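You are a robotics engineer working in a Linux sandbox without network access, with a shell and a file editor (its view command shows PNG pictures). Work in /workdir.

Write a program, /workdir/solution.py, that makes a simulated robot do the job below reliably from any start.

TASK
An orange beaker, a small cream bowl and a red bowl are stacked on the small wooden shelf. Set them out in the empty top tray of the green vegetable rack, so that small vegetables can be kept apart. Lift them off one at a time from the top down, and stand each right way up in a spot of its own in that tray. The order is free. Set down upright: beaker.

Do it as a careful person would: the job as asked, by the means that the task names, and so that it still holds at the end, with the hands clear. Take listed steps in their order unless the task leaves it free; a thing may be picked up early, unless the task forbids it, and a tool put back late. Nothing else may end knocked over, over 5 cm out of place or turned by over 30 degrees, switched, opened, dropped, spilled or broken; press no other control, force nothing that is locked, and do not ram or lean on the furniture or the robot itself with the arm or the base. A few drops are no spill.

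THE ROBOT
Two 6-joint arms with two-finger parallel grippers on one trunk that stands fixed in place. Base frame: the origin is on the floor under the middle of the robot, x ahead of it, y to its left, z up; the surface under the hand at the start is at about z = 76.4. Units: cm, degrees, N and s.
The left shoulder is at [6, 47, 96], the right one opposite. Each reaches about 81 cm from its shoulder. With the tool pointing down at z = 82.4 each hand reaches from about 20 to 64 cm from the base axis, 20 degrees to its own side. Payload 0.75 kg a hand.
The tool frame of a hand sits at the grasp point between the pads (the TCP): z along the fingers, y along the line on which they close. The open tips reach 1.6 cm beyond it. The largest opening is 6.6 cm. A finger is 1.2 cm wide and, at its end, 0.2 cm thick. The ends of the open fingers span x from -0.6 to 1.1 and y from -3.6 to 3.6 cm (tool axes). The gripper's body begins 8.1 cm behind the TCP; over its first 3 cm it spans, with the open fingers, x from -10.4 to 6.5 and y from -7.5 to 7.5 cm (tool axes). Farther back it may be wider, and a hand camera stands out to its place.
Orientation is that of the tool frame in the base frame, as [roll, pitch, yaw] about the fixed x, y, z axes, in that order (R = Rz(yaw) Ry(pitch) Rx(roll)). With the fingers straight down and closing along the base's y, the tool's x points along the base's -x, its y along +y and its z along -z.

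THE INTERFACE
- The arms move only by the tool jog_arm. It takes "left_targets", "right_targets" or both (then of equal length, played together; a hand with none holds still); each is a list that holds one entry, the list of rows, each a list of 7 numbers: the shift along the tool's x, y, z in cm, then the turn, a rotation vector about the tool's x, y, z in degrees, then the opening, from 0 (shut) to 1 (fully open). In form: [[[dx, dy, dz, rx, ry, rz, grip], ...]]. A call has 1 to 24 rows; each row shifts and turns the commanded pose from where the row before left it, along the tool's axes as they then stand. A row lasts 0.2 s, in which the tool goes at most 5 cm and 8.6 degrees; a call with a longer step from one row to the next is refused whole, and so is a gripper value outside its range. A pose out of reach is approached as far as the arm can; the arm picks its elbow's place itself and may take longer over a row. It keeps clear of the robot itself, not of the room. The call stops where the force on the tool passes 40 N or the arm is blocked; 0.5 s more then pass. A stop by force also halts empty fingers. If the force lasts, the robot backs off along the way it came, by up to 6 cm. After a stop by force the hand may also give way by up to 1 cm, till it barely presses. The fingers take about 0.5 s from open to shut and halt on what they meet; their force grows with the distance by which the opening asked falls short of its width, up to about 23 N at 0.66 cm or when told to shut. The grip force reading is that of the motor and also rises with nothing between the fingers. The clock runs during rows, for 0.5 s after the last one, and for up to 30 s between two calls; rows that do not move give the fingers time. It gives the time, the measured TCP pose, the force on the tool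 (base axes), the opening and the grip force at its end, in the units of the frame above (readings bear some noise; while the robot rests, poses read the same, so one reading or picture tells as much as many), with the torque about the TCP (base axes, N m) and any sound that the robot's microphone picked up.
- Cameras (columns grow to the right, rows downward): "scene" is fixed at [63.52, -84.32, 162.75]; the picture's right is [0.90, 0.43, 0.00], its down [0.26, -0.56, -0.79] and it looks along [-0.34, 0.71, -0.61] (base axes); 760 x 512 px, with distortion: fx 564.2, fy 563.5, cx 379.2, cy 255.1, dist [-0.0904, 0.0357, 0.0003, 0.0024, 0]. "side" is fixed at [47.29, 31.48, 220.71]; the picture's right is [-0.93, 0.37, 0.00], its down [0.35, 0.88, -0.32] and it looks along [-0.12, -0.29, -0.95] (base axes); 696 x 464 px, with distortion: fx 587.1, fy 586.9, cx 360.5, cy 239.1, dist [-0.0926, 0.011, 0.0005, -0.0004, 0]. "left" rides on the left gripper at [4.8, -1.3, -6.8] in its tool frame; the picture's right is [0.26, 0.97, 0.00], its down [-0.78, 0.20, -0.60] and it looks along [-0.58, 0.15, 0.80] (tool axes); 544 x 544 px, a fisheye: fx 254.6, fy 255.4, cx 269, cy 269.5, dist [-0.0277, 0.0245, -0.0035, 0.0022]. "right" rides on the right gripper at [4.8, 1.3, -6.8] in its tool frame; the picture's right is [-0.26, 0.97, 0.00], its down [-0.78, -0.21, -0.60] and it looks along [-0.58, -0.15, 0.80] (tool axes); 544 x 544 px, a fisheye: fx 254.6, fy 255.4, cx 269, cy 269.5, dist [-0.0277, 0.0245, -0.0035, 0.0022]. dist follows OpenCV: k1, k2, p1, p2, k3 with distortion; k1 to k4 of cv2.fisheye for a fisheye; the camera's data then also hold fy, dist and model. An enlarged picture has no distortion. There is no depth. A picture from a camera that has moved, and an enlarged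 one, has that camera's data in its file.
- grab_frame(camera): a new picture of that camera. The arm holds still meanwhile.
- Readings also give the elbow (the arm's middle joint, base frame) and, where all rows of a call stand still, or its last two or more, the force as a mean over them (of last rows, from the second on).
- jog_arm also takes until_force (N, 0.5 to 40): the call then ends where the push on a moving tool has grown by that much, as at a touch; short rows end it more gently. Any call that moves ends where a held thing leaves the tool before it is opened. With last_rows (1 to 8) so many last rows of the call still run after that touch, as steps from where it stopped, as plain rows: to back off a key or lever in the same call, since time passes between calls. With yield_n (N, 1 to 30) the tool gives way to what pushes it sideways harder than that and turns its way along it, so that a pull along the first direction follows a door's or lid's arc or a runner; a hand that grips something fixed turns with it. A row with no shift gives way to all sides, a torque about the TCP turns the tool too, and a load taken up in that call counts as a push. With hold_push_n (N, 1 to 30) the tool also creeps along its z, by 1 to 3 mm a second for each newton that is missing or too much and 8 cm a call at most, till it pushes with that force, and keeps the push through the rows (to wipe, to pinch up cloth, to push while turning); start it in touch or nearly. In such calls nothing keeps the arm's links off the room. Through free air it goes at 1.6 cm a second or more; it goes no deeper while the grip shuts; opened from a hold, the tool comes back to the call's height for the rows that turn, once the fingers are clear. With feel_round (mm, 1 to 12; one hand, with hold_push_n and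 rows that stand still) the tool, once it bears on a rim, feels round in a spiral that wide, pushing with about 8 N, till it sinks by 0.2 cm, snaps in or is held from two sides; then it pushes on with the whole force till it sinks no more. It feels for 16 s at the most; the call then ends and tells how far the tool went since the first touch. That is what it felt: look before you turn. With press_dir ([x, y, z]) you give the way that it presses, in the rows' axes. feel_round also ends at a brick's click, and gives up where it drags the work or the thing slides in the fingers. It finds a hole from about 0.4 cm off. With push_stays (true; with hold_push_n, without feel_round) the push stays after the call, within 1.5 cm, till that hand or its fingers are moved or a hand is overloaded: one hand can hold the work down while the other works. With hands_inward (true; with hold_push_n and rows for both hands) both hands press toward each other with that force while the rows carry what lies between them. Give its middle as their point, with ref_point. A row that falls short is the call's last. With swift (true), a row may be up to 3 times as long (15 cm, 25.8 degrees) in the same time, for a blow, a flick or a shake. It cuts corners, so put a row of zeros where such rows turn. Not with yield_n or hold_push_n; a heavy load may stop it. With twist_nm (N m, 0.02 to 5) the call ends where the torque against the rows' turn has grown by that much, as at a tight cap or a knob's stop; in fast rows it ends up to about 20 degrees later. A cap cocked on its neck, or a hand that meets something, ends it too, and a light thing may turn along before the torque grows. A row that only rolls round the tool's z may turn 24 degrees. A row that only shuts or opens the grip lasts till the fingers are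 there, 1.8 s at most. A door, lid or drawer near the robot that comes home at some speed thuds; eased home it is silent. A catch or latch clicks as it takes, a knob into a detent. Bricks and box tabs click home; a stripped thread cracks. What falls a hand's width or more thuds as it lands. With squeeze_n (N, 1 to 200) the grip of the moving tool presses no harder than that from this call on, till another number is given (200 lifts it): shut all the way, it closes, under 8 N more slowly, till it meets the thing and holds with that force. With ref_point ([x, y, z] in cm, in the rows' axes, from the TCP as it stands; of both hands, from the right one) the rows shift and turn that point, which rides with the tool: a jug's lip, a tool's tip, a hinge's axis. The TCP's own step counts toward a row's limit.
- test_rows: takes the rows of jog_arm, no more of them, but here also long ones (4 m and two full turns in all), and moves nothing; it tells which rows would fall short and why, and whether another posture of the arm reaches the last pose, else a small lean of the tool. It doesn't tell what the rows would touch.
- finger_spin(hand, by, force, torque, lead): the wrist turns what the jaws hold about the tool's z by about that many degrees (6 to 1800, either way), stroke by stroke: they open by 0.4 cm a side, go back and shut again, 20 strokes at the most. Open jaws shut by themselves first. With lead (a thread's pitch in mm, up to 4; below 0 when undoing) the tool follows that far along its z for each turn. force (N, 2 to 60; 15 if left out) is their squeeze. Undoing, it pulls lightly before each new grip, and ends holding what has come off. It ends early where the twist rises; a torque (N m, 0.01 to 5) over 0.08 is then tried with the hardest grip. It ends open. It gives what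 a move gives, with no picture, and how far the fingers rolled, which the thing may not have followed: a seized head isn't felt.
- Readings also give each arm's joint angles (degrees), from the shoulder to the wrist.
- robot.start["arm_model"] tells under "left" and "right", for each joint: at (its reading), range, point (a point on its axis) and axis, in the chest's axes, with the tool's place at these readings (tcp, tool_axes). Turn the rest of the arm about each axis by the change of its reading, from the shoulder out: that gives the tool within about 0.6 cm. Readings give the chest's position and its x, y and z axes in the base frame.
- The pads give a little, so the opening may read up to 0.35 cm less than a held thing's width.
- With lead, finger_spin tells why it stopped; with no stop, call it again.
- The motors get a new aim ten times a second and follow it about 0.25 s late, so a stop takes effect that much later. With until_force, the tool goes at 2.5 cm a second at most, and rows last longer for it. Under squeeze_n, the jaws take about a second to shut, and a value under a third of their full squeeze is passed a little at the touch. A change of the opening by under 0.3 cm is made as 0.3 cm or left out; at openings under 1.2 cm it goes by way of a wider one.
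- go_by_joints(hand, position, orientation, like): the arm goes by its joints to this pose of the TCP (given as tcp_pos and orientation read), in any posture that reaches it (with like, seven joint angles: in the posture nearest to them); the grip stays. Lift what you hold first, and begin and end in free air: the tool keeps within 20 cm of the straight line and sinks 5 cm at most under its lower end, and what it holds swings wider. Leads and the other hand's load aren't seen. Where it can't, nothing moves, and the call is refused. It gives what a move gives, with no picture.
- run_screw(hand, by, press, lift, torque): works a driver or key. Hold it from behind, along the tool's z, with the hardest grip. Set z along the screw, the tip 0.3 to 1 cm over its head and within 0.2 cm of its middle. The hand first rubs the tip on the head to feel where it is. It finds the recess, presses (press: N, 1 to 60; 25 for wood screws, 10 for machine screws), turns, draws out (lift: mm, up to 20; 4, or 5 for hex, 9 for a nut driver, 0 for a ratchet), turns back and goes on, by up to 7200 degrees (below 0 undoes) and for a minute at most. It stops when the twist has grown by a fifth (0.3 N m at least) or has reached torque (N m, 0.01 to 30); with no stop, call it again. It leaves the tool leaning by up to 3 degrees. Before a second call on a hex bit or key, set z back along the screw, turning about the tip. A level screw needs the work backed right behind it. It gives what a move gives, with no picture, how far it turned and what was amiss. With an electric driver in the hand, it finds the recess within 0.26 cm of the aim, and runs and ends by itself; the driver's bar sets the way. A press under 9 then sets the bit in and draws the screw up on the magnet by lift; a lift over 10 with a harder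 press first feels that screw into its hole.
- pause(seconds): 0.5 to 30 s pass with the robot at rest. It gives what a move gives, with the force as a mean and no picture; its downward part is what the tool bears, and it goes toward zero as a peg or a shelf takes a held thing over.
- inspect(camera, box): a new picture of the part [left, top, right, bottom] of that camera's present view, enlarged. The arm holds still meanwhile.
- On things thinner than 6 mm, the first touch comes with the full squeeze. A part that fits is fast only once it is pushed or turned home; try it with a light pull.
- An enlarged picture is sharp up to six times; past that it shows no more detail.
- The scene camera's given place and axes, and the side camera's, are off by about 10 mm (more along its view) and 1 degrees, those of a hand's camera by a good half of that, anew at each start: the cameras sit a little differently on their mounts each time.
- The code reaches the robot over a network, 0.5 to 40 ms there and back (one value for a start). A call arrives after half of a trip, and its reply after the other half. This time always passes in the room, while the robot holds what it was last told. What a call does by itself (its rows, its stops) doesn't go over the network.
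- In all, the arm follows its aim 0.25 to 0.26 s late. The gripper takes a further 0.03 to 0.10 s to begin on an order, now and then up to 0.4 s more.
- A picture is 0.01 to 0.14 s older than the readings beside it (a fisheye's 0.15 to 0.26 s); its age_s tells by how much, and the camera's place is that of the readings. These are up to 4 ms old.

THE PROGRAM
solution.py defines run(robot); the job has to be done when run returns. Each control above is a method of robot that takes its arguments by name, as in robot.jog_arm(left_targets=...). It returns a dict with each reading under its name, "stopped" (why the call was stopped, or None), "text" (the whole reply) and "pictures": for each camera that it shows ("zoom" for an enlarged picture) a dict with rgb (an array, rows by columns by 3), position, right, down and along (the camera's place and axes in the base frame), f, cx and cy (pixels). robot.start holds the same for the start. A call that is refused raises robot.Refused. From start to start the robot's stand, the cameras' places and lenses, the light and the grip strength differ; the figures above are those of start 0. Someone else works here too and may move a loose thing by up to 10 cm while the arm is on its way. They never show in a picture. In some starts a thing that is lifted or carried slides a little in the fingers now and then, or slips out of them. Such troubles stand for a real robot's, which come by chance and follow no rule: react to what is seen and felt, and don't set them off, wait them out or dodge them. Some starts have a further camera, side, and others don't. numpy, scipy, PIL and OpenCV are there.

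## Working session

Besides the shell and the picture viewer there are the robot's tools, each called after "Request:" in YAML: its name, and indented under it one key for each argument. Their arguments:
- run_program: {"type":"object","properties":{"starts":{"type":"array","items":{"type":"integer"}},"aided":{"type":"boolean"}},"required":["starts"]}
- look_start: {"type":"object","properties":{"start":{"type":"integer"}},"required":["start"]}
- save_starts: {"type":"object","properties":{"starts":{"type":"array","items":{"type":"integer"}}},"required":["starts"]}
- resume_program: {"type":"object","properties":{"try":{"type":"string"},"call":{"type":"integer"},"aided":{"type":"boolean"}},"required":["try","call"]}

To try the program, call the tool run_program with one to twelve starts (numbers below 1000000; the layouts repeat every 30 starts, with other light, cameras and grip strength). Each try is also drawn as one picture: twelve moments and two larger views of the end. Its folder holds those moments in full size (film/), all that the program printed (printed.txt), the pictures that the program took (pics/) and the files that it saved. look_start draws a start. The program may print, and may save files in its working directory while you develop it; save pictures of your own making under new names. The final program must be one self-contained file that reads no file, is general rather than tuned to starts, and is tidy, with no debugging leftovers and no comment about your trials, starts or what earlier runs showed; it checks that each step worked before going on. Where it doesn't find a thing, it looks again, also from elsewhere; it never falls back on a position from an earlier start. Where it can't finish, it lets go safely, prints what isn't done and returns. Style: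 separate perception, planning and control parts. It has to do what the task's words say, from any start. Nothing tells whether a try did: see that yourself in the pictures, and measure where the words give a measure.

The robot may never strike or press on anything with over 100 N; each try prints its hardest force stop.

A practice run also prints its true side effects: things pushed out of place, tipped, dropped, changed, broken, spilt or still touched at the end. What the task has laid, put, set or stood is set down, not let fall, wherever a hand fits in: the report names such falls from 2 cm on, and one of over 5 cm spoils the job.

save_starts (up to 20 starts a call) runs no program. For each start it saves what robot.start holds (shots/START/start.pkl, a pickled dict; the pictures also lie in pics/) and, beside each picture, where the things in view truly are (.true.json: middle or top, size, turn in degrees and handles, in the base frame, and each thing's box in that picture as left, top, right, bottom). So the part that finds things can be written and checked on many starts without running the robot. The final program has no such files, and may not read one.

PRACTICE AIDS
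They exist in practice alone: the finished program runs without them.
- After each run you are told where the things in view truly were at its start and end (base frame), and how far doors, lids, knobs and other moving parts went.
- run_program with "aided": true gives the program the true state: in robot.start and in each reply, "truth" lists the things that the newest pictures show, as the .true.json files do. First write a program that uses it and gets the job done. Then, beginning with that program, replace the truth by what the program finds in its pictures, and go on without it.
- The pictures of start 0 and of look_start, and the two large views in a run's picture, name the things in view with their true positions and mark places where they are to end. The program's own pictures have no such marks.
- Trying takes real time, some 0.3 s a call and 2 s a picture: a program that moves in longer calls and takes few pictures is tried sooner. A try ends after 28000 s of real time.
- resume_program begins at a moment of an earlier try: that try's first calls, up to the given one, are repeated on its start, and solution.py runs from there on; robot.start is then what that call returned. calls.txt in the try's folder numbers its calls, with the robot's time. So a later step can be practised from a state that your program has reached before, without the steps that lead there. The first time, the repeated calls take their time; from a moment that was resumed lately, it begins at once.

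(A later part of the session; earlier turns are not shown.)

Request:
run_program:
  starts: [4,0]
  aided: true

```text
start 4: the program ran to its end; ended at 3 s after 2 calls; force stops 0; side effects: none; picture: runs/010_start4/film.png
truly, at the start (base frame, cm): beaker middle [39.0, 23.0, 92.9], turned -90.0 degrees; top vegetable tray top [42.0, -21.0, 76.4], turned -90.0 degrees; enamel bowl middle [39.0, 23.0, 90.0], turned -90.0 degrees; enamel bowl middle [39.0, 23.0, 89.5], turned -90.0 degrees; kitchen light switch middle [57.8, 20.0, 130.0], turned to 50.0 degrees (shut 0.0, open 50.0); meter key enter middle [53.6, 32.5, 125.4], slid to -0.0 (shut 0.0, open 0.3); meter key nine middle [53.6, 32.5, 129.1], slid to -0.0 (shut 0.0, open 0.3); meter key zero middle [53.6, 36.0, 125.4], slid to -0.0 (shut 0.0, open 0.3); rechargeable lantern middle [54.5, 30.5, 96.4], turned -90.0 degrees; rechargeable lantern middle [42.0, 46.0, 111.8], turned -90.0 degrees; meter key six middle [53.6, 32.5, 132.8], slid to -0.0 (shut 0.0, open 0.3); meter key three middle [53.6, 32.5, 136.5], slid to -0.0 (shut 0.0, open 0.3); galley light switch middle [57.8, 20.0, 142.0], turned to 50.0 degrees (shut 0.0, open 50.0); meter key two middle [53.6, 36.0, 136.5], slid to -0.0 (shut 0.0, open 0.3)
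truly, at the end (base frame, cm): beaker middle [39.0, 23.0, 92.9], turned -90.0 degrees; top vegetable tray top [42.0, -21.0, 76.4], turned -90.0 degrees; enamel bowl middle [39.0, 23.0, 90.0], turned -90.0 degrees; enamel bowl middle [39.0, 23.0, 89.5], turned -90.0 degrees; kitchen light switch middle [57.8, 20.0, 130.0], turned to 50.0 degrees (shut 0.0, open 50.0); meter key enter middle [53.6, 32.5, 125.4], slid to -0.0 (shut 0.0, open 0.3); meter key nine middle [53.6, 32.5, 129.1], slid to -0.0 (shut 0.0, open 0.3); meter key zero middle [53.6, 36.0, 125.4], slid to -0.0 (shut 0.0, open 0.3); rechargeable lantern middle [54.5, 30.5, 96.4], turned -90.0 degrees; rechargeable lantern middle [42.0, 46.0, 111.8], turned -90.0 degrees; meter key six middle [53.6, 32.5, 132.8], slid to -0.0 (shut 0.0, open 0.3); meter key three middle [53.6, 32.5, 136.5], slid to -0.0 (shut 0.0, open 0.3); galley light switch middle [57.8, 20.0, 142.0], turned to 50.0 degrees (shut 0.0, open 50.0); meter key two middle [53.6, 36.0, 136.5], slid to -0.0 (shut 0.0, open 0.3)
truly, parts that move: kitchen light switch turns from 0 (shut) to 50 (open) degrees: 50 at the start, 50 to 50 on the way, 50 at the end; meter key enter slides from 0 (shut) to 3 (open) mm: -0 at the start, -0 to -0 on the way, -0 at the end; meter key nine slides from 0 (shut) to 3 (open) mm: -0 at the start, -0 to -0 on the way, -0 at the end; meter key zero slides from 0 (shut) to 3 (open) mm: -0 at the start, -0 to -0 on the way, -0 at the end; meter key six slides from 0 (shut) to 3 (open) mm: -0 at the start, -0 to -0 on the way, -0 at the end; meter key three slides from 0 (shut) to 3 (open) mm: -0 at the start, -0 to -0 on the way, -0 at the end; galley light switch turns from 0 (shut) to 50 (open) degrees: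 50 at the start, 50 to 50 on the way, 50 at the end; meter key two slides from 0 (shut) to 3 (open) mm: -0 at the start, -0 to -0 on the way, -0 at the end
EXC Trouble('the tray is not in sight')

start 0: the program ran to its end; ended at 40 s after 33 calls; force stops 0; side effects: none; picture: runs/010_start0/film.png
truly, at the start (base frame, cm): beaker middle [39.0, 13.0, 92.9], turned -90.0 degrees; top vegetable tray top [42.0, -31.0, 76.4], turned -90.0 degrees; enamel bowl middle [39.0, 13.0, 90.0], turned -90.0 degrees; enamel bowl middle [39.0, 13.0, 89.5], turned -90.0 degrees; orange lantern button middle [37.6, 36.0, 104.9], slid to -0.0 (shut 0.0, open 0.3); meter key enter middle [53.6, 22.5, 125.4], slid to -0.0 (shut 0.0, open 0.3); rechargeable lantern middle [42.0, 36.0, 111.8], turned -90.0 degrees; meter key nine middle [53.6, 22.5, 129.1], slid to -0.0 (shut 0.0, open 0.3); meter key zero middle [53.6, 26.0, 125.4], slid to -0.0 (shut 0.0, open 0.3); kitchen light switch middle [57.8, 10.0, 130.0], turned to 50.0 degrees (shut 0.0, open 50.0); green lantern button middle [50.1, 20.5, 89.5], slid to -0.0 (shut 0.0, open 0.3); rechargeable lantern middle [54.5, 20.5, 96.4], turned -90.0 degrees; meter key eight middle [53.6, 26.0, 129.1], slid to -0.0 (shut 0.0, open 0.3); meter key six middle [53.6, 22.5, 132.8], slid to -0.0 (shut 0.0, open 0.3); meter key clear middle [53.6, 29.5, 125.4], slid to -0.0 (shut 0.0, open 0.3); meter key five middle [53.6, 26.0, 132.8], slid to -0.0 (shut 0.0, open 0.3)
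truly, at the end (base frame, cm): beaker middle [35.2, -11.7, 81.4], turned -164.0 degrees; top vegetable tray top [42.0, -31.0, 76.4], turned -90.0 degrees; enamel bowl middle [39.0, 13.0, 90.0], turned -90.0 degrees; enamel bowl middle [39.0, 13.0, 89.5], turned -90.0 degrees; green lantern button middle [50.1, 20.5, 89.5], slid to -0.0 (shut 0.0, open 0.3); rechargeable lantern middle [54.5, 20.5, 96.4], turned -90.0 degrees; onion middle [41.0, -8.9, 47.4], turned 160.0 degrees; onion middle [33.7, -9.9, 47.0], turned -42.0 degrees
truly, parts that move: orange lantern button slides from 0 (shut) to 3 (open) mm: -0 at the start, -0 to -0 on the way, -0 at the end; meter key enter slides from 0 (shut) to 3 (open) mm: -0 at the start, -0 to -0 on the way, -0 at the end; meter key nine slides from 0 (shut) to 3 (open) mm: -0 at the start, -0 to -0 on the way, -0 at the end; meter key zero slides from 0 (shut) to 3 (open) mm: -0 at the start, -0 to -0 on the way, -0 at the end; kitchen light switch turns from 0 (shut) to 50 (open) degrees: 50 at the start, 50 to 50 on the way, 50 at the end; green lantern button slides from 0 (shut) to 3 (open) mm: -0 at the start, -0 to -0 on the way, -0 at the end; meter key eight slides from 0 (shut) to 3 (open) mm: -0 at the start, -0 to -0 on the way, -0 at the end; meter key six slides from 0 (shut) to 3 (open) mm: -0 at the start, -0 to -0 on the way, -0 at the end
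EXC Trouble('the left hand has no free way')
```

```bash
cd /workdir && ls && wc -l src/*.py && cat src/00_head.py src/10_perception.py
```

```text
__pycache__
build.sh
devlib.py
finger.pkl
harness.py
kin.py
lg.sh
mont.py
pics
reg.py
rim0.py
runs
shots
show.py
sol.py
solution.py
src
start0
t1.py
t10.py
t11.py
t12.py
t13.py
t14.py
t15.py
t16.py
t17.py
t18.py
t19.py
t2.py
t3.py
t4.py
t5.py
t6.py
t7.py
t8.py
t9.py
tools_list.py
v
  199 src/00_head.py
  340 src/10_perception.py
   66 src/12_tray.py
  338 src/20_planning.py
  106 src/30_control.py
  169 src/40_job.py
 1218 total
"""Unstack a beaker and two bowls from a shelf and stand them apart in the top tray of a rack.

Lengths are in cm and positions in the robot's base frame unless a name says otherwise.
"""
from copy import copy
from dataclasses import dataclass, replace

import cv2
import numpy as np
from scipy.spatial.transform import Rotation

UP = np.array([0.0, 0.0, 1.0])
HANDS = ("left", "right")


# ======================================================================================
# What is known beforehand: the make of the things and of the hand
# ======================================================================================

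@dataclass(frozen=True)
class Ware:
    """A round, open vessel. Colour features are weights on R, G and B."""
    name: str
    radius: float        # to the middle of the rim's band
    half_band: float     # half the width of that band
    height: float
    foot_radius: float
    flare: float         # degrees between the wall under the rim and the axis
    bite: float          # how far under the rim the fingertips hold it
    inner_edge: tuple    # the feature that rises from the inside to the rim
    outer_edge: tuple    # the feature that rises from the outside to the rim


BEAKER = Ware("beaker", 3.52, 0.08, 10.0, 2.85, 4.0, 2.0, (2.2, 0, 0), (3.0, -1.6, -0.7))
CREAM = Ware("cream bowl", 5.83, 0.11, 5.6, 3.2, 12.0, 1.8, (3.3, 3.0, -5.3), (2.4, 0.6, -1.6))
RED = Ware("red bowl", 7.25, 0.11, 6.1, 4.0, 12.0, 2.0, (2.5, -2.5, 0), (2.5, -2.5, 0))
TOP_DOWN = (BEAKER, CREAM, RED)

TRAY_HALF = np.array([27.2, 14.2])   # half the length and width of the walls' top
TRAY_WALL = 6.6                      # height of the walls over the tray's floor
TRAY_SIDE = 1.2                      # how much farther in their foot lies
TRAY_POST = 11.0                     # height of the corner posts over it
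WORK_HEIGHT = 76.4                   # rough height of the surface in front of the robot

CLUTTER = ((9.5, 10.0, 18.0), (15.0, 7.0, 37.0))    # behind the stack the hand keeps out from so far on, up to so high

SHOULDERS = {"left": np.array([6.0, 47.0, 96.0]), "right": np.array([6.0, -47.0, 96.0])}
UPPER_ARM, FOREARM, WRIST_TO_TCP = (5.95, 30.0), 30.0, 19.98
JOINT_RANGES = np.array([[-170, 170], [-100, 66], [27, 170], [-168, 168], [12, 122], [-168, 168]])
JOINT_PLAY = np.array([0.1, 0.9, 0.35, 0.1, 0.2, 0.05])    # degrees by which friction holds each joint back
ROBOT_PLATE = (20.0, 85.0)           # its front and its top
WARE_SIDE = {"left": 1, "right": -1}     # the side, along the tool's y, toward which the hand's camera looks

FULL_GAP = 6.6
PINCH_GAP = 2.2
LOOK_RISE = 6.5
HOMES = (-18.0, -3.0, 15.0)          # spots along the tray toward the shelf, in the order of TOP_DOWN
TIP_Z = 1.63                         # the fingertips, in the tool's axes
TIP_X = (-0.05, 0.92)
TIP_THICKNESS = 0.23
EDGE_SLOPES = (-0.36, 0.20)          # widening of a finger along x, per cm back from its tip
PAD_SLOPE, BACK_SLOPE = 0.10, 0.44   # the same for its inner and outer face, along y


# ======================================================================================
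# Geometry
# ======================================================================================

def unit(v):
    v = np.asarray(v, float)
    return v / np.linalg.norm(v, axis=-1, keepdims=True)


def ramp(x, low, high):
    """0 up to low, 1 from high on, linear between."""
    return np.clip((x - low) / (high - low), 0.0, 1.0)


def turn(vector):
    """Matrix of a rotation vector in radians."""
    return Rotation.from_rotvec(vector).as_matrix()


def turn_vector(matrix):
    return Rotation.from_matrix(matrix).as_rotvec()


def turn_between(a, b):
    """The least rotation that takes direction a to direction b."""
    axis = np.cross(a, b)
    size = np.linalg.norm(axis)
    return np.eye(3) if size < 1e-9 else turn(axis / size * np.arctan2(size, a @ b))


def angle_between(a, b):
    return float(np.degrees(np.arccos(np.clip(unit(a) @ unit(b), -1.0, 1.0))))


def heading(degrees):
    return np.array([np.cos(np.radians(degrees)), np.sin(np.radians(degrees)), 0.0])


def bearing(v):
    return float(np.degrees(np.arctan2(v[1], v[0])))


def wrapped(degrees):
    return (degrees + 180.0) % 360.0 - 180.0


def flat(v):
    return np.array([v[0], v[1], 0.0])


def spokes(normal, count):
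    """Unit vectors all round a normal; (..., 3) gives (..., count, 3)."""
    normal = np.asarray(normal, float)
    helper = np.where(np.abs(normal[..., 1:2]) < 0.9, [0.0, 1.0, 0.0], [0.0, 0.0, 1.0])
    u = unit(np.cross(helper, normal))
    v = np.cross(normal, u)
    angles = np.linspace(0, 2 * np.pi, count, endpoint=False)[:, None]
    return np.cos(angles) * u[..., None, :] + np.sin(angles) * v[..., None, :]


@dataclass(frozen=True)
class Pose:
    pos: np.ndarray
    rot: np.ndarray

    def apply(self, points):
        return np.asarray(points, float) @ self.rot.T + self.pos

    def local(self, points):
        return (np.asarray(points, float) - self.pos) @ self.rot

    def __matmul__(self, other):
        return Pose(self.apply(other.pos), self.rot @ other.rot)

    def inverse(self):
        return Pose(-self.rot.T @ self.pos, self.rot.T)

    def shifted(self, by):
        return Pose(self.pos + by, self.rot)

    def turned(self, matrix, about=None):
        """Turned in the base's axes about a point (its own origin if none is given)."""
        about = self.pos if about is None else about
        return Pose(about + matrix @ (self.pos - about), matrix @ self.rot)

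    def toward(self, other, part):
        swing = turn_vector(self.rot.T @ other.rot)
        return Pose(self.pos + part * (other.pos - self.pos), self.rot @ turn(part * swing))

    def distance(self, other):
        """(cm, degrees) to another pose."""
        return (float(np.linalg.norm(other.pos - self.pos)),
                float(np.degrees(np.linalg.norm(turn_vector(self.rot.T @ other.rot)))))


def axes_from(z, y):
    z = unit(z)
    y = unit(y - z * (y @ z))
    return np.column_stack([np.cross(y, z), y, z])


@dataclass(frozen=True)
class Rim:
    """A ware's pose: the middle of its rim and its axis, which points out of the opening."""
    ware: Ware
    centre: np.ndarray
    axis: np.ndarray
    support: float = 0.0    # share of the rim in sight that shows a rim
    extent: float = 0.0     # share of the whole rim that does

    @property
    def tilt(self):
        return angle_between(self.axis, UP)

    @property
    def foot(self):
        return self.centre - self.ware.height * self.axis

    def moved(self, pose):
        return replace(self, centre=pose.apply(self.centre), axis=pose.rot @ self.axis)


@dataclass(frozen=True)
class Tray:
    """The tray's pose: origin in the middle of its floor, x along its length, z up."""
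    pose: Pose

    @property
    def floor(self):
        return float(self.pose.pos[2])

    def margin(self, point):
        """How far a point lies inside the walls, seen from above."""
        return np.min(TRAY_HALF - np.abs(self.pose.local(point)[..., :2]), axis=-1)


# ======================================================================================
# Perception
# ======================================================================================

def camera_pose(picture):
    axes = np.column_stack([picture[key] for key in ("right", "down", "along")])
    return Pose(np.array(picture["position"], float), Rotation.from_matrix(axes).as_matrix())


class View:
    """A picture with its camera: projection, rays and colours."""

    def __init__(self, picture):
        self.rgb = picture["rgb"]
        self.smooth = cv2.GaussianBlur(self.rgb.astype(np.float32) + 15, (0, 0), 0.6)
        self.pose = camera_pose(picture)
        self.focal = np.array([picture["f"], picture.get("fy", picture["f"])], float)
        self.middle = np.array([picture["cx"], picture["cy"]], float)
        self.model = picture.get("model")
        self.dist = picture.get("dist")
        self.clear = np.zeros(self.rgb.shape[:2], np.uint8)
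        self.clear[2:-2, 2:-2] = 1
        if self.model == "fisheye":
            rows, columns = np.indices(self.clear.shape)
            reach = np.hypot(columns - self.middle[0], rows - self.middle[1])
            self.clear[reach > 1.08 * self.focal[0]] = 0

    def _bend(self, r2):
        if self.model == "fisheye":
            k = self.dist
            return 1 + r2 * (k[0] + r2 * (k[1] + r2 * (k[2] + r2 * k[3])))
        if self.model == "radial":
            r2 = np.minimum(r2, 1.0)
            return 1 + r2 * (self.dist[0] + r2 * (self.dist[1] + r2 * self.dist[4]))
        return np.ones_like(r2)

    def project(self, points, pose=None):
        local = (pose or self.pose).local(points)
        xy, z = local[..., :2], local[..., 2:]
        if self.model == "fisheye":
            off = np.linalg.norm(xy, axis=-1, keepdims=True) + 1e-9
            xy = xy * np.minimum(np.arctan2(off, z), 1.7) / off
        else:
            xy = xy / np.maximum(z, 1e-3)
        return xy * self._bend(np.sum(xy ** 2, axis=-1, keepdims=True)) * self.focal + self.middle

    def rays(self, pixels):
        bent = (np.asarray(pixels, float) - self.middle) / self.focal
        xy = bent
        for _ in range(6):
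            xy = bent / self._bend(np.sum(xy ** 2, axis=-1, keepdims=True))
        off = np.linalg.norm(xy, axis=-1, keepdims=True) + 1e-9
        angle = off if self.model == "fisheye" else np.arctan(off)
        return np.concatenate([xy / off * np.sin(angle), np.cos(angle)], axis=-1) @ self.pose.rot.T

    def colours(self, pixels):
        """R, G and B at any array of pixel positions."""
        listed = np.clip(pixels, -10, 1e4).reshape(-1, 2).astype(np.float32)
        padded = np.concatenate([listed, np.zeros((-len(listed) % 512, 2), np.float32)])
        values = cv2.remap(self.smooth, padded.reshape(-1, 512, 2), None, cv2.INTER_LINEAR,
                           borderMode=cv2.BORDER_REPLICATE)
        return values.reshape(-1, 3)[:len(listed)].reshape(*pixels.shape[:-1], 3)

    def shows(self, pixels):
        """Whether pixel positions lie in the picture and are not hidden."""
        rows, columns = self.clear.shape
        u = np.clip(np.rint(pixels[..., 0]), 0, columns - 1).astype(int)
        v = np.clip(np.rint(pixels[..., 1]), 0, rows - 1).astype(int)
        return self.clear[v, u] > 0

    def hide(self, points):
        """Marks what lies behind the convex hull of some points as hidden."""
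        points = points[self.pose.local(points)[:, 2] > 0.1]
        if len(points) >= 3:
            hull = cv2.convexHull(np.clip(self.project(points), -2e4, 2e4).astype(np.int32))
            cv2.fillConvexPoly(self.clear, hull, 0)
            cv2.polylines(self.clear, [hull], True, 0, 5)


def red_over_green(colours):
    return np.log(colours[..., 0] / colours[..., 1])


def green_over_blue(colours):
    return np.log(colours[..., 1] / colours[..., 2])


def rim_coloured(ware, colours):
    """From 0 to 1: how well colours suit a ware's rim."""
    a, b = red_over_green(colours), green_over_blue(colours)
    if ware is BEAKER:
        return ramp(a, 0.25, 0.4) * ramp(b, 0.2, 0.35)
    if ware is CREAM:
        return ramp(a, -0.25, -0.12) * (1 - ramp(a, 0.22, 0.35)) * (1 - ramp(b, 0.5, 0.7))
    return ramp(a, 0.2, 0.45) * ramp(a - b, 0.0, 0.2)


def greenness(colours):
    return ramp(-red_over_green(colours), 0.2, 0.4) * ramp(green_over_blue(colours), 0.0, 0.12)


def across(pixels, beside):
    """Unit normals of a line in the picture, given points on it and points a little further along it."""
    along = unit(beside - pixels + 1e-9)
    return np.stack([along[..., 1], -along[..., 0]], axis=-1)


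def best_offsets(pixels, normals, reach, evidence):
    """Slides points along their normals to where evidence(points, normals) is highest."""
    offsets = np.linspace(-reach, reach, int(min(8 * reach, 60)) + 1)
    scores = evidence(pixels[:, None] + offsets[:, None] * normals[:, None], normals[:, None])
    best = (scores - 1e-3 * np.abs(offsets)).argmax(axis=1)
    return pixels + offsets[best, None] * normals, scores.max(axis=1)


def fit_edges(predict, start, spread, found, normals, weights, scale):
    """Robust Gauss-Newton fit of parameters (prior: 0 +- spread) to edge points in a picture."""
    x = np.array(start, float)
    for _ in range(4):
        pixels = predict(x)
        errors = np.sum((pixels - found) * normals, axis=1)
        slopes = np.stack([np.sum((predict(x + 1e-4 * step) - pixels) * normals, axis=1) / 1e-4
                           for step in np.eye(len(x))], axis=1)
        w = weights / (1 + (errors / scale) ** 2)
        x -= np.linalg.solve(slopes.T @ (slopes * w[:, None]) + np.diag(spread ** -2.0),
                             slopes.T @ (errors * w) + x / spread ** 2)
    return x, np.sum((predict(x) - found) * normals, axis=1)


# ---- The hand camera's place on its mount, from the outline of the fingers -------------

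def finger_point(side, gap, back, edge, outer):
    """A point on one of a finger's long edges, so far back from its tip (tool axes)."""
    y = TIP_THICKNESS + BACK_SLOPE * back if outer else PAD_SLOPE * back
    return np.array([TIP_X[edge] + EDGE_SLOPES[edge] * back, side * (gap / 2 + y), TIP_Z - back])


def finger_hull(side, gap):
    wedge = [finger_point(side, gap, back, edge, outer)
             for back in np.linspace(0, 5.5, 12) for edge in (0, 1) for outer in (False, True)]
    return np.array(wedge)


def finger_root(side, gap):
    return np.array([[x, side * (gap / 2 + y), z] for x in np.linspace(-2.6, 3.0, 5)
                     for y in (0.55, 1.6, 2.7) for z in (-3.7, -5.0, -7.5)])


def finger_outline(gap):
    """Points on the fingers' outline as the hand camera sees it, with the way that it runs."""
    points, ways = [], []
    for side in (-1, 1):
        lines = [((0, 1, True), (3.0, 1, True), 14), ((0, 0, False), (0, 1, False), 4),
                 ((4.5, 0, False), (0, 0, False), 14)]
        for first, last, count in lines:
            a, b = finger_point(side, gap, *first), finger_point(side, gap, *last)
            points += [a + part * (b - a) for part in np.arange(1, count + 1) / (count + 1)]
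            ways += [side * unit(b - a)] * count
    return np.array(points), np.array(ways)


def fit_camera_mount(view, nominal, gap):
    """The camera's pose in the tool's axes, and the share of the fingers' outline that agrees with it."""
    points, ways = finger_outline(gap)

    def mount(x):
        return Pose(nominal.pos + x[:3], turn(x[3:]) @ nominal.rot)

    def light(pixels):
        return view.colours(pixels).max(axis=-1)

    def normals_for(pose):
        return across(view.project(points, pose), view.project(points + 0.01 * ways, pose))

    steps = np.arange(-2.1, 2.11, 0.15)
    shifts = np.stack(np.meshgrid(steps, steps[5:-5], steps), axis=-1).reshape(-1, 1, 3)
    pixels, normals = view.project(points[::2] - shifts, nominal), normals_for(nominal)[::2]
    contrast = np.log(light(pixels + 3.5 * normals) / light(pixels - 3.5 * normals))
    x = np.r_[shifts[np.clip(contrast, -0.3, 0.6).mean(axis=1).argmax(), 0], 0, 0, 0]
    spread = np.r_[np.full(3, 0.8), np.radians(np.full(3, 0.4))]
    for reach in (6, 3, 2):
        normals = normals_for(mount(x))
        found, strength = best_offsets(view.project(points, mount(x)), normals, reach,
                                       lambda p, n: light(p + 0.7 * n) - light(p - 0.7 * n))
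        x, errors = fit_edges(lambda x: view.project(points, mount(x)), x, spread, found, normals,
                              ramp(strength, 3, 10), reach / 3)
    return mount(x), float(np.mean((np.abs(errors) < 1) & (strength > 4)))


# ---- Rims ---------------------------------------------------------------------------------

def rim_evidence(view, ware, pixels, normals, half, slack=0.0):
    """How much the picture looks like the ware's rim at some pixels; normals point outward."""
    band, step = view.colours(pixels), 0.75 + 0.2 * half + slack

    def rise(side, feature):
        change = view.colours(pixels + side * (half - step) * normals) - view.colours(pixels + side * (half + step) * normals)
        return np.tanh(change @ np.array(feature, np.float32) / band.max(axis=-1))

    return rim_coloured(ware, band) * (rise(-1, ware.inner_edge) + rise(1, ware.outer_edge))


def rim_in_picture(view, ware, centre, axis, count):
    """Pixels round a rim, their outward normals and the band's half width there."""
    ring = spokes(axis, count)
    pixels = view.project(centre[..., None, :] + ware.radius * ring)
    normals = across(np.roll(pixels, 1, axis=-2), np.roll(pixels, -1, axis=-2))
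    outer = view.project(centre[..., None, :] + (ware.radius + ware.half_band) * ring)
    half = np.sum((outer - pixels) * normals, axis=-1, keepdims=True)
    return pixels, normals * np.where(half < 0, -1, 1), np.maximum(np.abs(half), 0.8)


def refine_rim(view, guess, axis_spread=8.0, reaches=(6, 3, 2), axis_prior=None):
    """Fits a rim to the picture from a guess. axis_spread (degrees) ties its axis to axis_prior."""
    ware, count = guess.ware, 120
    prior = guess.axis if axis_prior is None else axis_prior
    tilts, level_ring = spokes(prior, 4)[:2], spokes(prior, count)
    spread = np.r_[np.full(3, 10.0), np.full(2, np.radians(axis_spread))]

    def predict(x):
        return view.project(guess.centre + x[:3] + ware.radius * level_ring @ turn(x[3:] @ tilts).T)

    x = np.r_[0, 0, 0, tilts @ turn_vector(turn_between(prior, guess.axis))]
    for reach in reaches:
        ring = level_ring @ turn(x[3:] @ tilts).T
        pixels = predict(x)
        normals = across(np.roll(pixels, 1, axis=0), np.roll(pixels, -1, axis=0))
        outer = view.project(guess.centre + x[:3] + (ware.radius + ware.half_band) * ring)
        half = np.sum((outer - pixels) * normals, axis=1, keepdims=True)
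        normals, half = normals * np.where(half < 0, -1, 1), np.maximum(np.abs(half), 0.8)[:, None]
        found, strength = best_offsets(pixels, normals, reach, lambda p, n: rim_evidence(view, ware, p, n, half))
        in_sight = view.shows(pixels)
        x, errors = fit_edges(predict, x, spread, found, normals,
                              in_sight * ramp(strength, 0.12, 0.45), max(reach / 3, 0.7))
    agrees = in_sight & (np.abs(errors) < np.maximum(1.0, 0.5 * half.ravel())) & (strength > 0.2)
    return Rim(ware, guess.centre + x[:3], turn(x[3:] @ tilts) @ prior,
               float(agrees.sum() / max(in_sight.sum(), 1)), float(agrees.mean()))


def rim_pixels(view, ware):
    """Pixels that could lie on the ware's rim, with the outward direction at each."""
    pixels, outward = [], []
    for feature, sign in ((ware.inner_edge, 1), (ware.outer_edge, -1)):
        image = view.smooth @ np.array(feature, np.float32)
        dx, dy = (100 * cv2.Sobel(image, cv2.CV_32F, *order) / view.smooth.max(axis=-1) for order in ((1, 0), (0, 1)))
        edges = cv2.Canny(dx.astype(np.int16), dy.astype(np.int16), 60, 130, L2gradient=True)
        v, u = np.nonzero((edges > 0) & (view.clear > 0))
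        rising = unit(np.stack([dx[v, u], dy[v, u]], axis=1) + 1e-9)
        pixels.append(np.stack([u, v], axis=1) + rising)
        outward.append(sign * rising)
    pixels, outward = np.concatenate(pixels), np.concatenate(outward)
    if len(pixels) == 0:
        return pixels, outward
    keep = rim_evidence(view, ware, pixels, outward, 1.0) > 0.25
    return pixels[keep], outward[keep]


def propose_rims(view, ware, pixels, outward, axis, plausible, rng, trials=60000):
    """Middles of rims with a given axis that run through three of the pixels, the way they face."""
    u, v = spokes(axis, 4)[:2]

    def on_plane(points):
        rays = view.rays(points)
        depth = np.maximum(-rays @ axis, 0.05)
        return (rays @ u + 1j * (rays @ v)) / depth

    points = on_plane(pixels)
    facing = on_plane(pixels + outward) - points
    along = on_plane(pixels + outward[:, ::-1] * [1, -1]) - points
    normal = 1j * along / np.abs(along)
    normal *= np.sign((normal.conj() * facing).real)

    def fits(index, middle):
        spoke = points[index] - middle
        return (normal[index].conj() * spoke).real > 0.95 * np.abs(spoke)

    i, j = rng.integers(len(points), size=(2, trials))
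    chord = points[j] - points[i]
    spread = normal[j] - normal[i]
    keep = (np.abs(spread) > 0.5) & ((chord.conj() * spread).real > 0.97 * np.abs(chord) * np.abs(spread))
    i, j = np.repeat(i[keep], 40), np.repeat(j[keep], 40)
    k = rng.integers(len(points), size=len(i))
    a, b = points[j] - points[i], points[k] - points[i]
    area = (a.conj() * b).imag
    keep = np.abs(area) > 0.2 * np.abs(a) * np.abs(b)
    i, j, k, a, b, area = i[keep], j[keep], k[keep], a[keep], b[keep], area[keep]
    middle = points[i] + (np.abs(a) ** 2 * b - np.abs(b) ** 2 * a) / (2j * area)
    keep = fits(i, middle) & fits(j, middle) & fits(k, middle)
    middle, size = middle[keep], np.abs(points[i] - middle)[keep]
    ways = middle.real[:, None] * u + middle.imag[:, None] * v - axis
    centres = view.pose.pos + ways * (ware.radius / size)[:, None]
    return centres[plausible(centres)][:1500]


def find_rim(view, ware, axes, plausible, axis_spread=8.0):
    """The best rim of a ware with its axis near one of those given and a plausible middle, or None."""
    pixels, outward = rim_pixels(view, ware)
    if len(pixels) < 30:
        return None
    rng = np.random.default_rng(0)
    proposals = []
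    for axis in axes:
        centres = propose_rims(view, ware, pixels, outward, axis, plausible, rng)
        if len(centres):
            ring, normals, half = rim_in_picture(view, ware, centres, axis, 40)
            scores = (rim_evidence(view, ware, ring, normals, half, 0.4) * view.shows(ring)).clip(0, 0.8).mean(axis=1)
            proposals += [(scores[n], Rim(ware, centres[n], axis)) for n in np.argsort(-scores)[:150]]
    tried, fitted = [], []
    for _, guess in sorted(proposals, key=lambda entry: -entry[0]):
        if len(tried) < 6 and all(np.linalg.norm(guess.centre - other) > 1.0 for other in tried):
            tried.append(guess.centre)
            fitted.append(refine_rim(view, guess, axis_spread, (8, 5, 3, 2)))
    fitted = [rim for rim in fitted if plausible(rim.centre)]
    return max(fitted, key=lambda rim: rim.extent * rim.support, default=None)



def within(point, reach, rise):
    """A test for places no farther than reach from a point sideways, nor than rise in height."""
    return lambda places: (np.linalg.norm((places - point)[..., :2], axis=-1) < reach) & (np.abs((places - point)[..., 2]) < rise)


def convincing(rim):
    return rim is not None and rim.support > 0.65 and rim.extent > 0.3


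def sight_rim(view, guess, plausible, axis_spread=6.0):
    """A ware's rim at a plausible place, first looked for where it is expected; None if there is none."""
    rims = [refine_rim(view, guess, axis_spread, (10, 6, 3, 2))]
    if rims[0].support < 0.85 or not convincing(rims[0]) or not plausible(rims[0].centre):
        rims.append(find_rim(view, guess.ware, [guess.axis], plausible, axis_spread))
    rims = [rim for rim in rims if convincing(rim) and plausible(rim.centre)]
    return max(rims, key=lambda rim: rim.support ** 2 * rim.extent, default=None)


def pinch_point(held):
    """Where a rim, given in the tool's axes, passes between the fingers."""
    ring = held.centre + held.ware.radius * spokes(held.axis, 180)
    return ring[np.argmin(np.hypot(ring[:, 0] - np.mean(TIP_X), ring[:, 1]) + 0.1 * np.abs(ring[:, 2]))]
```

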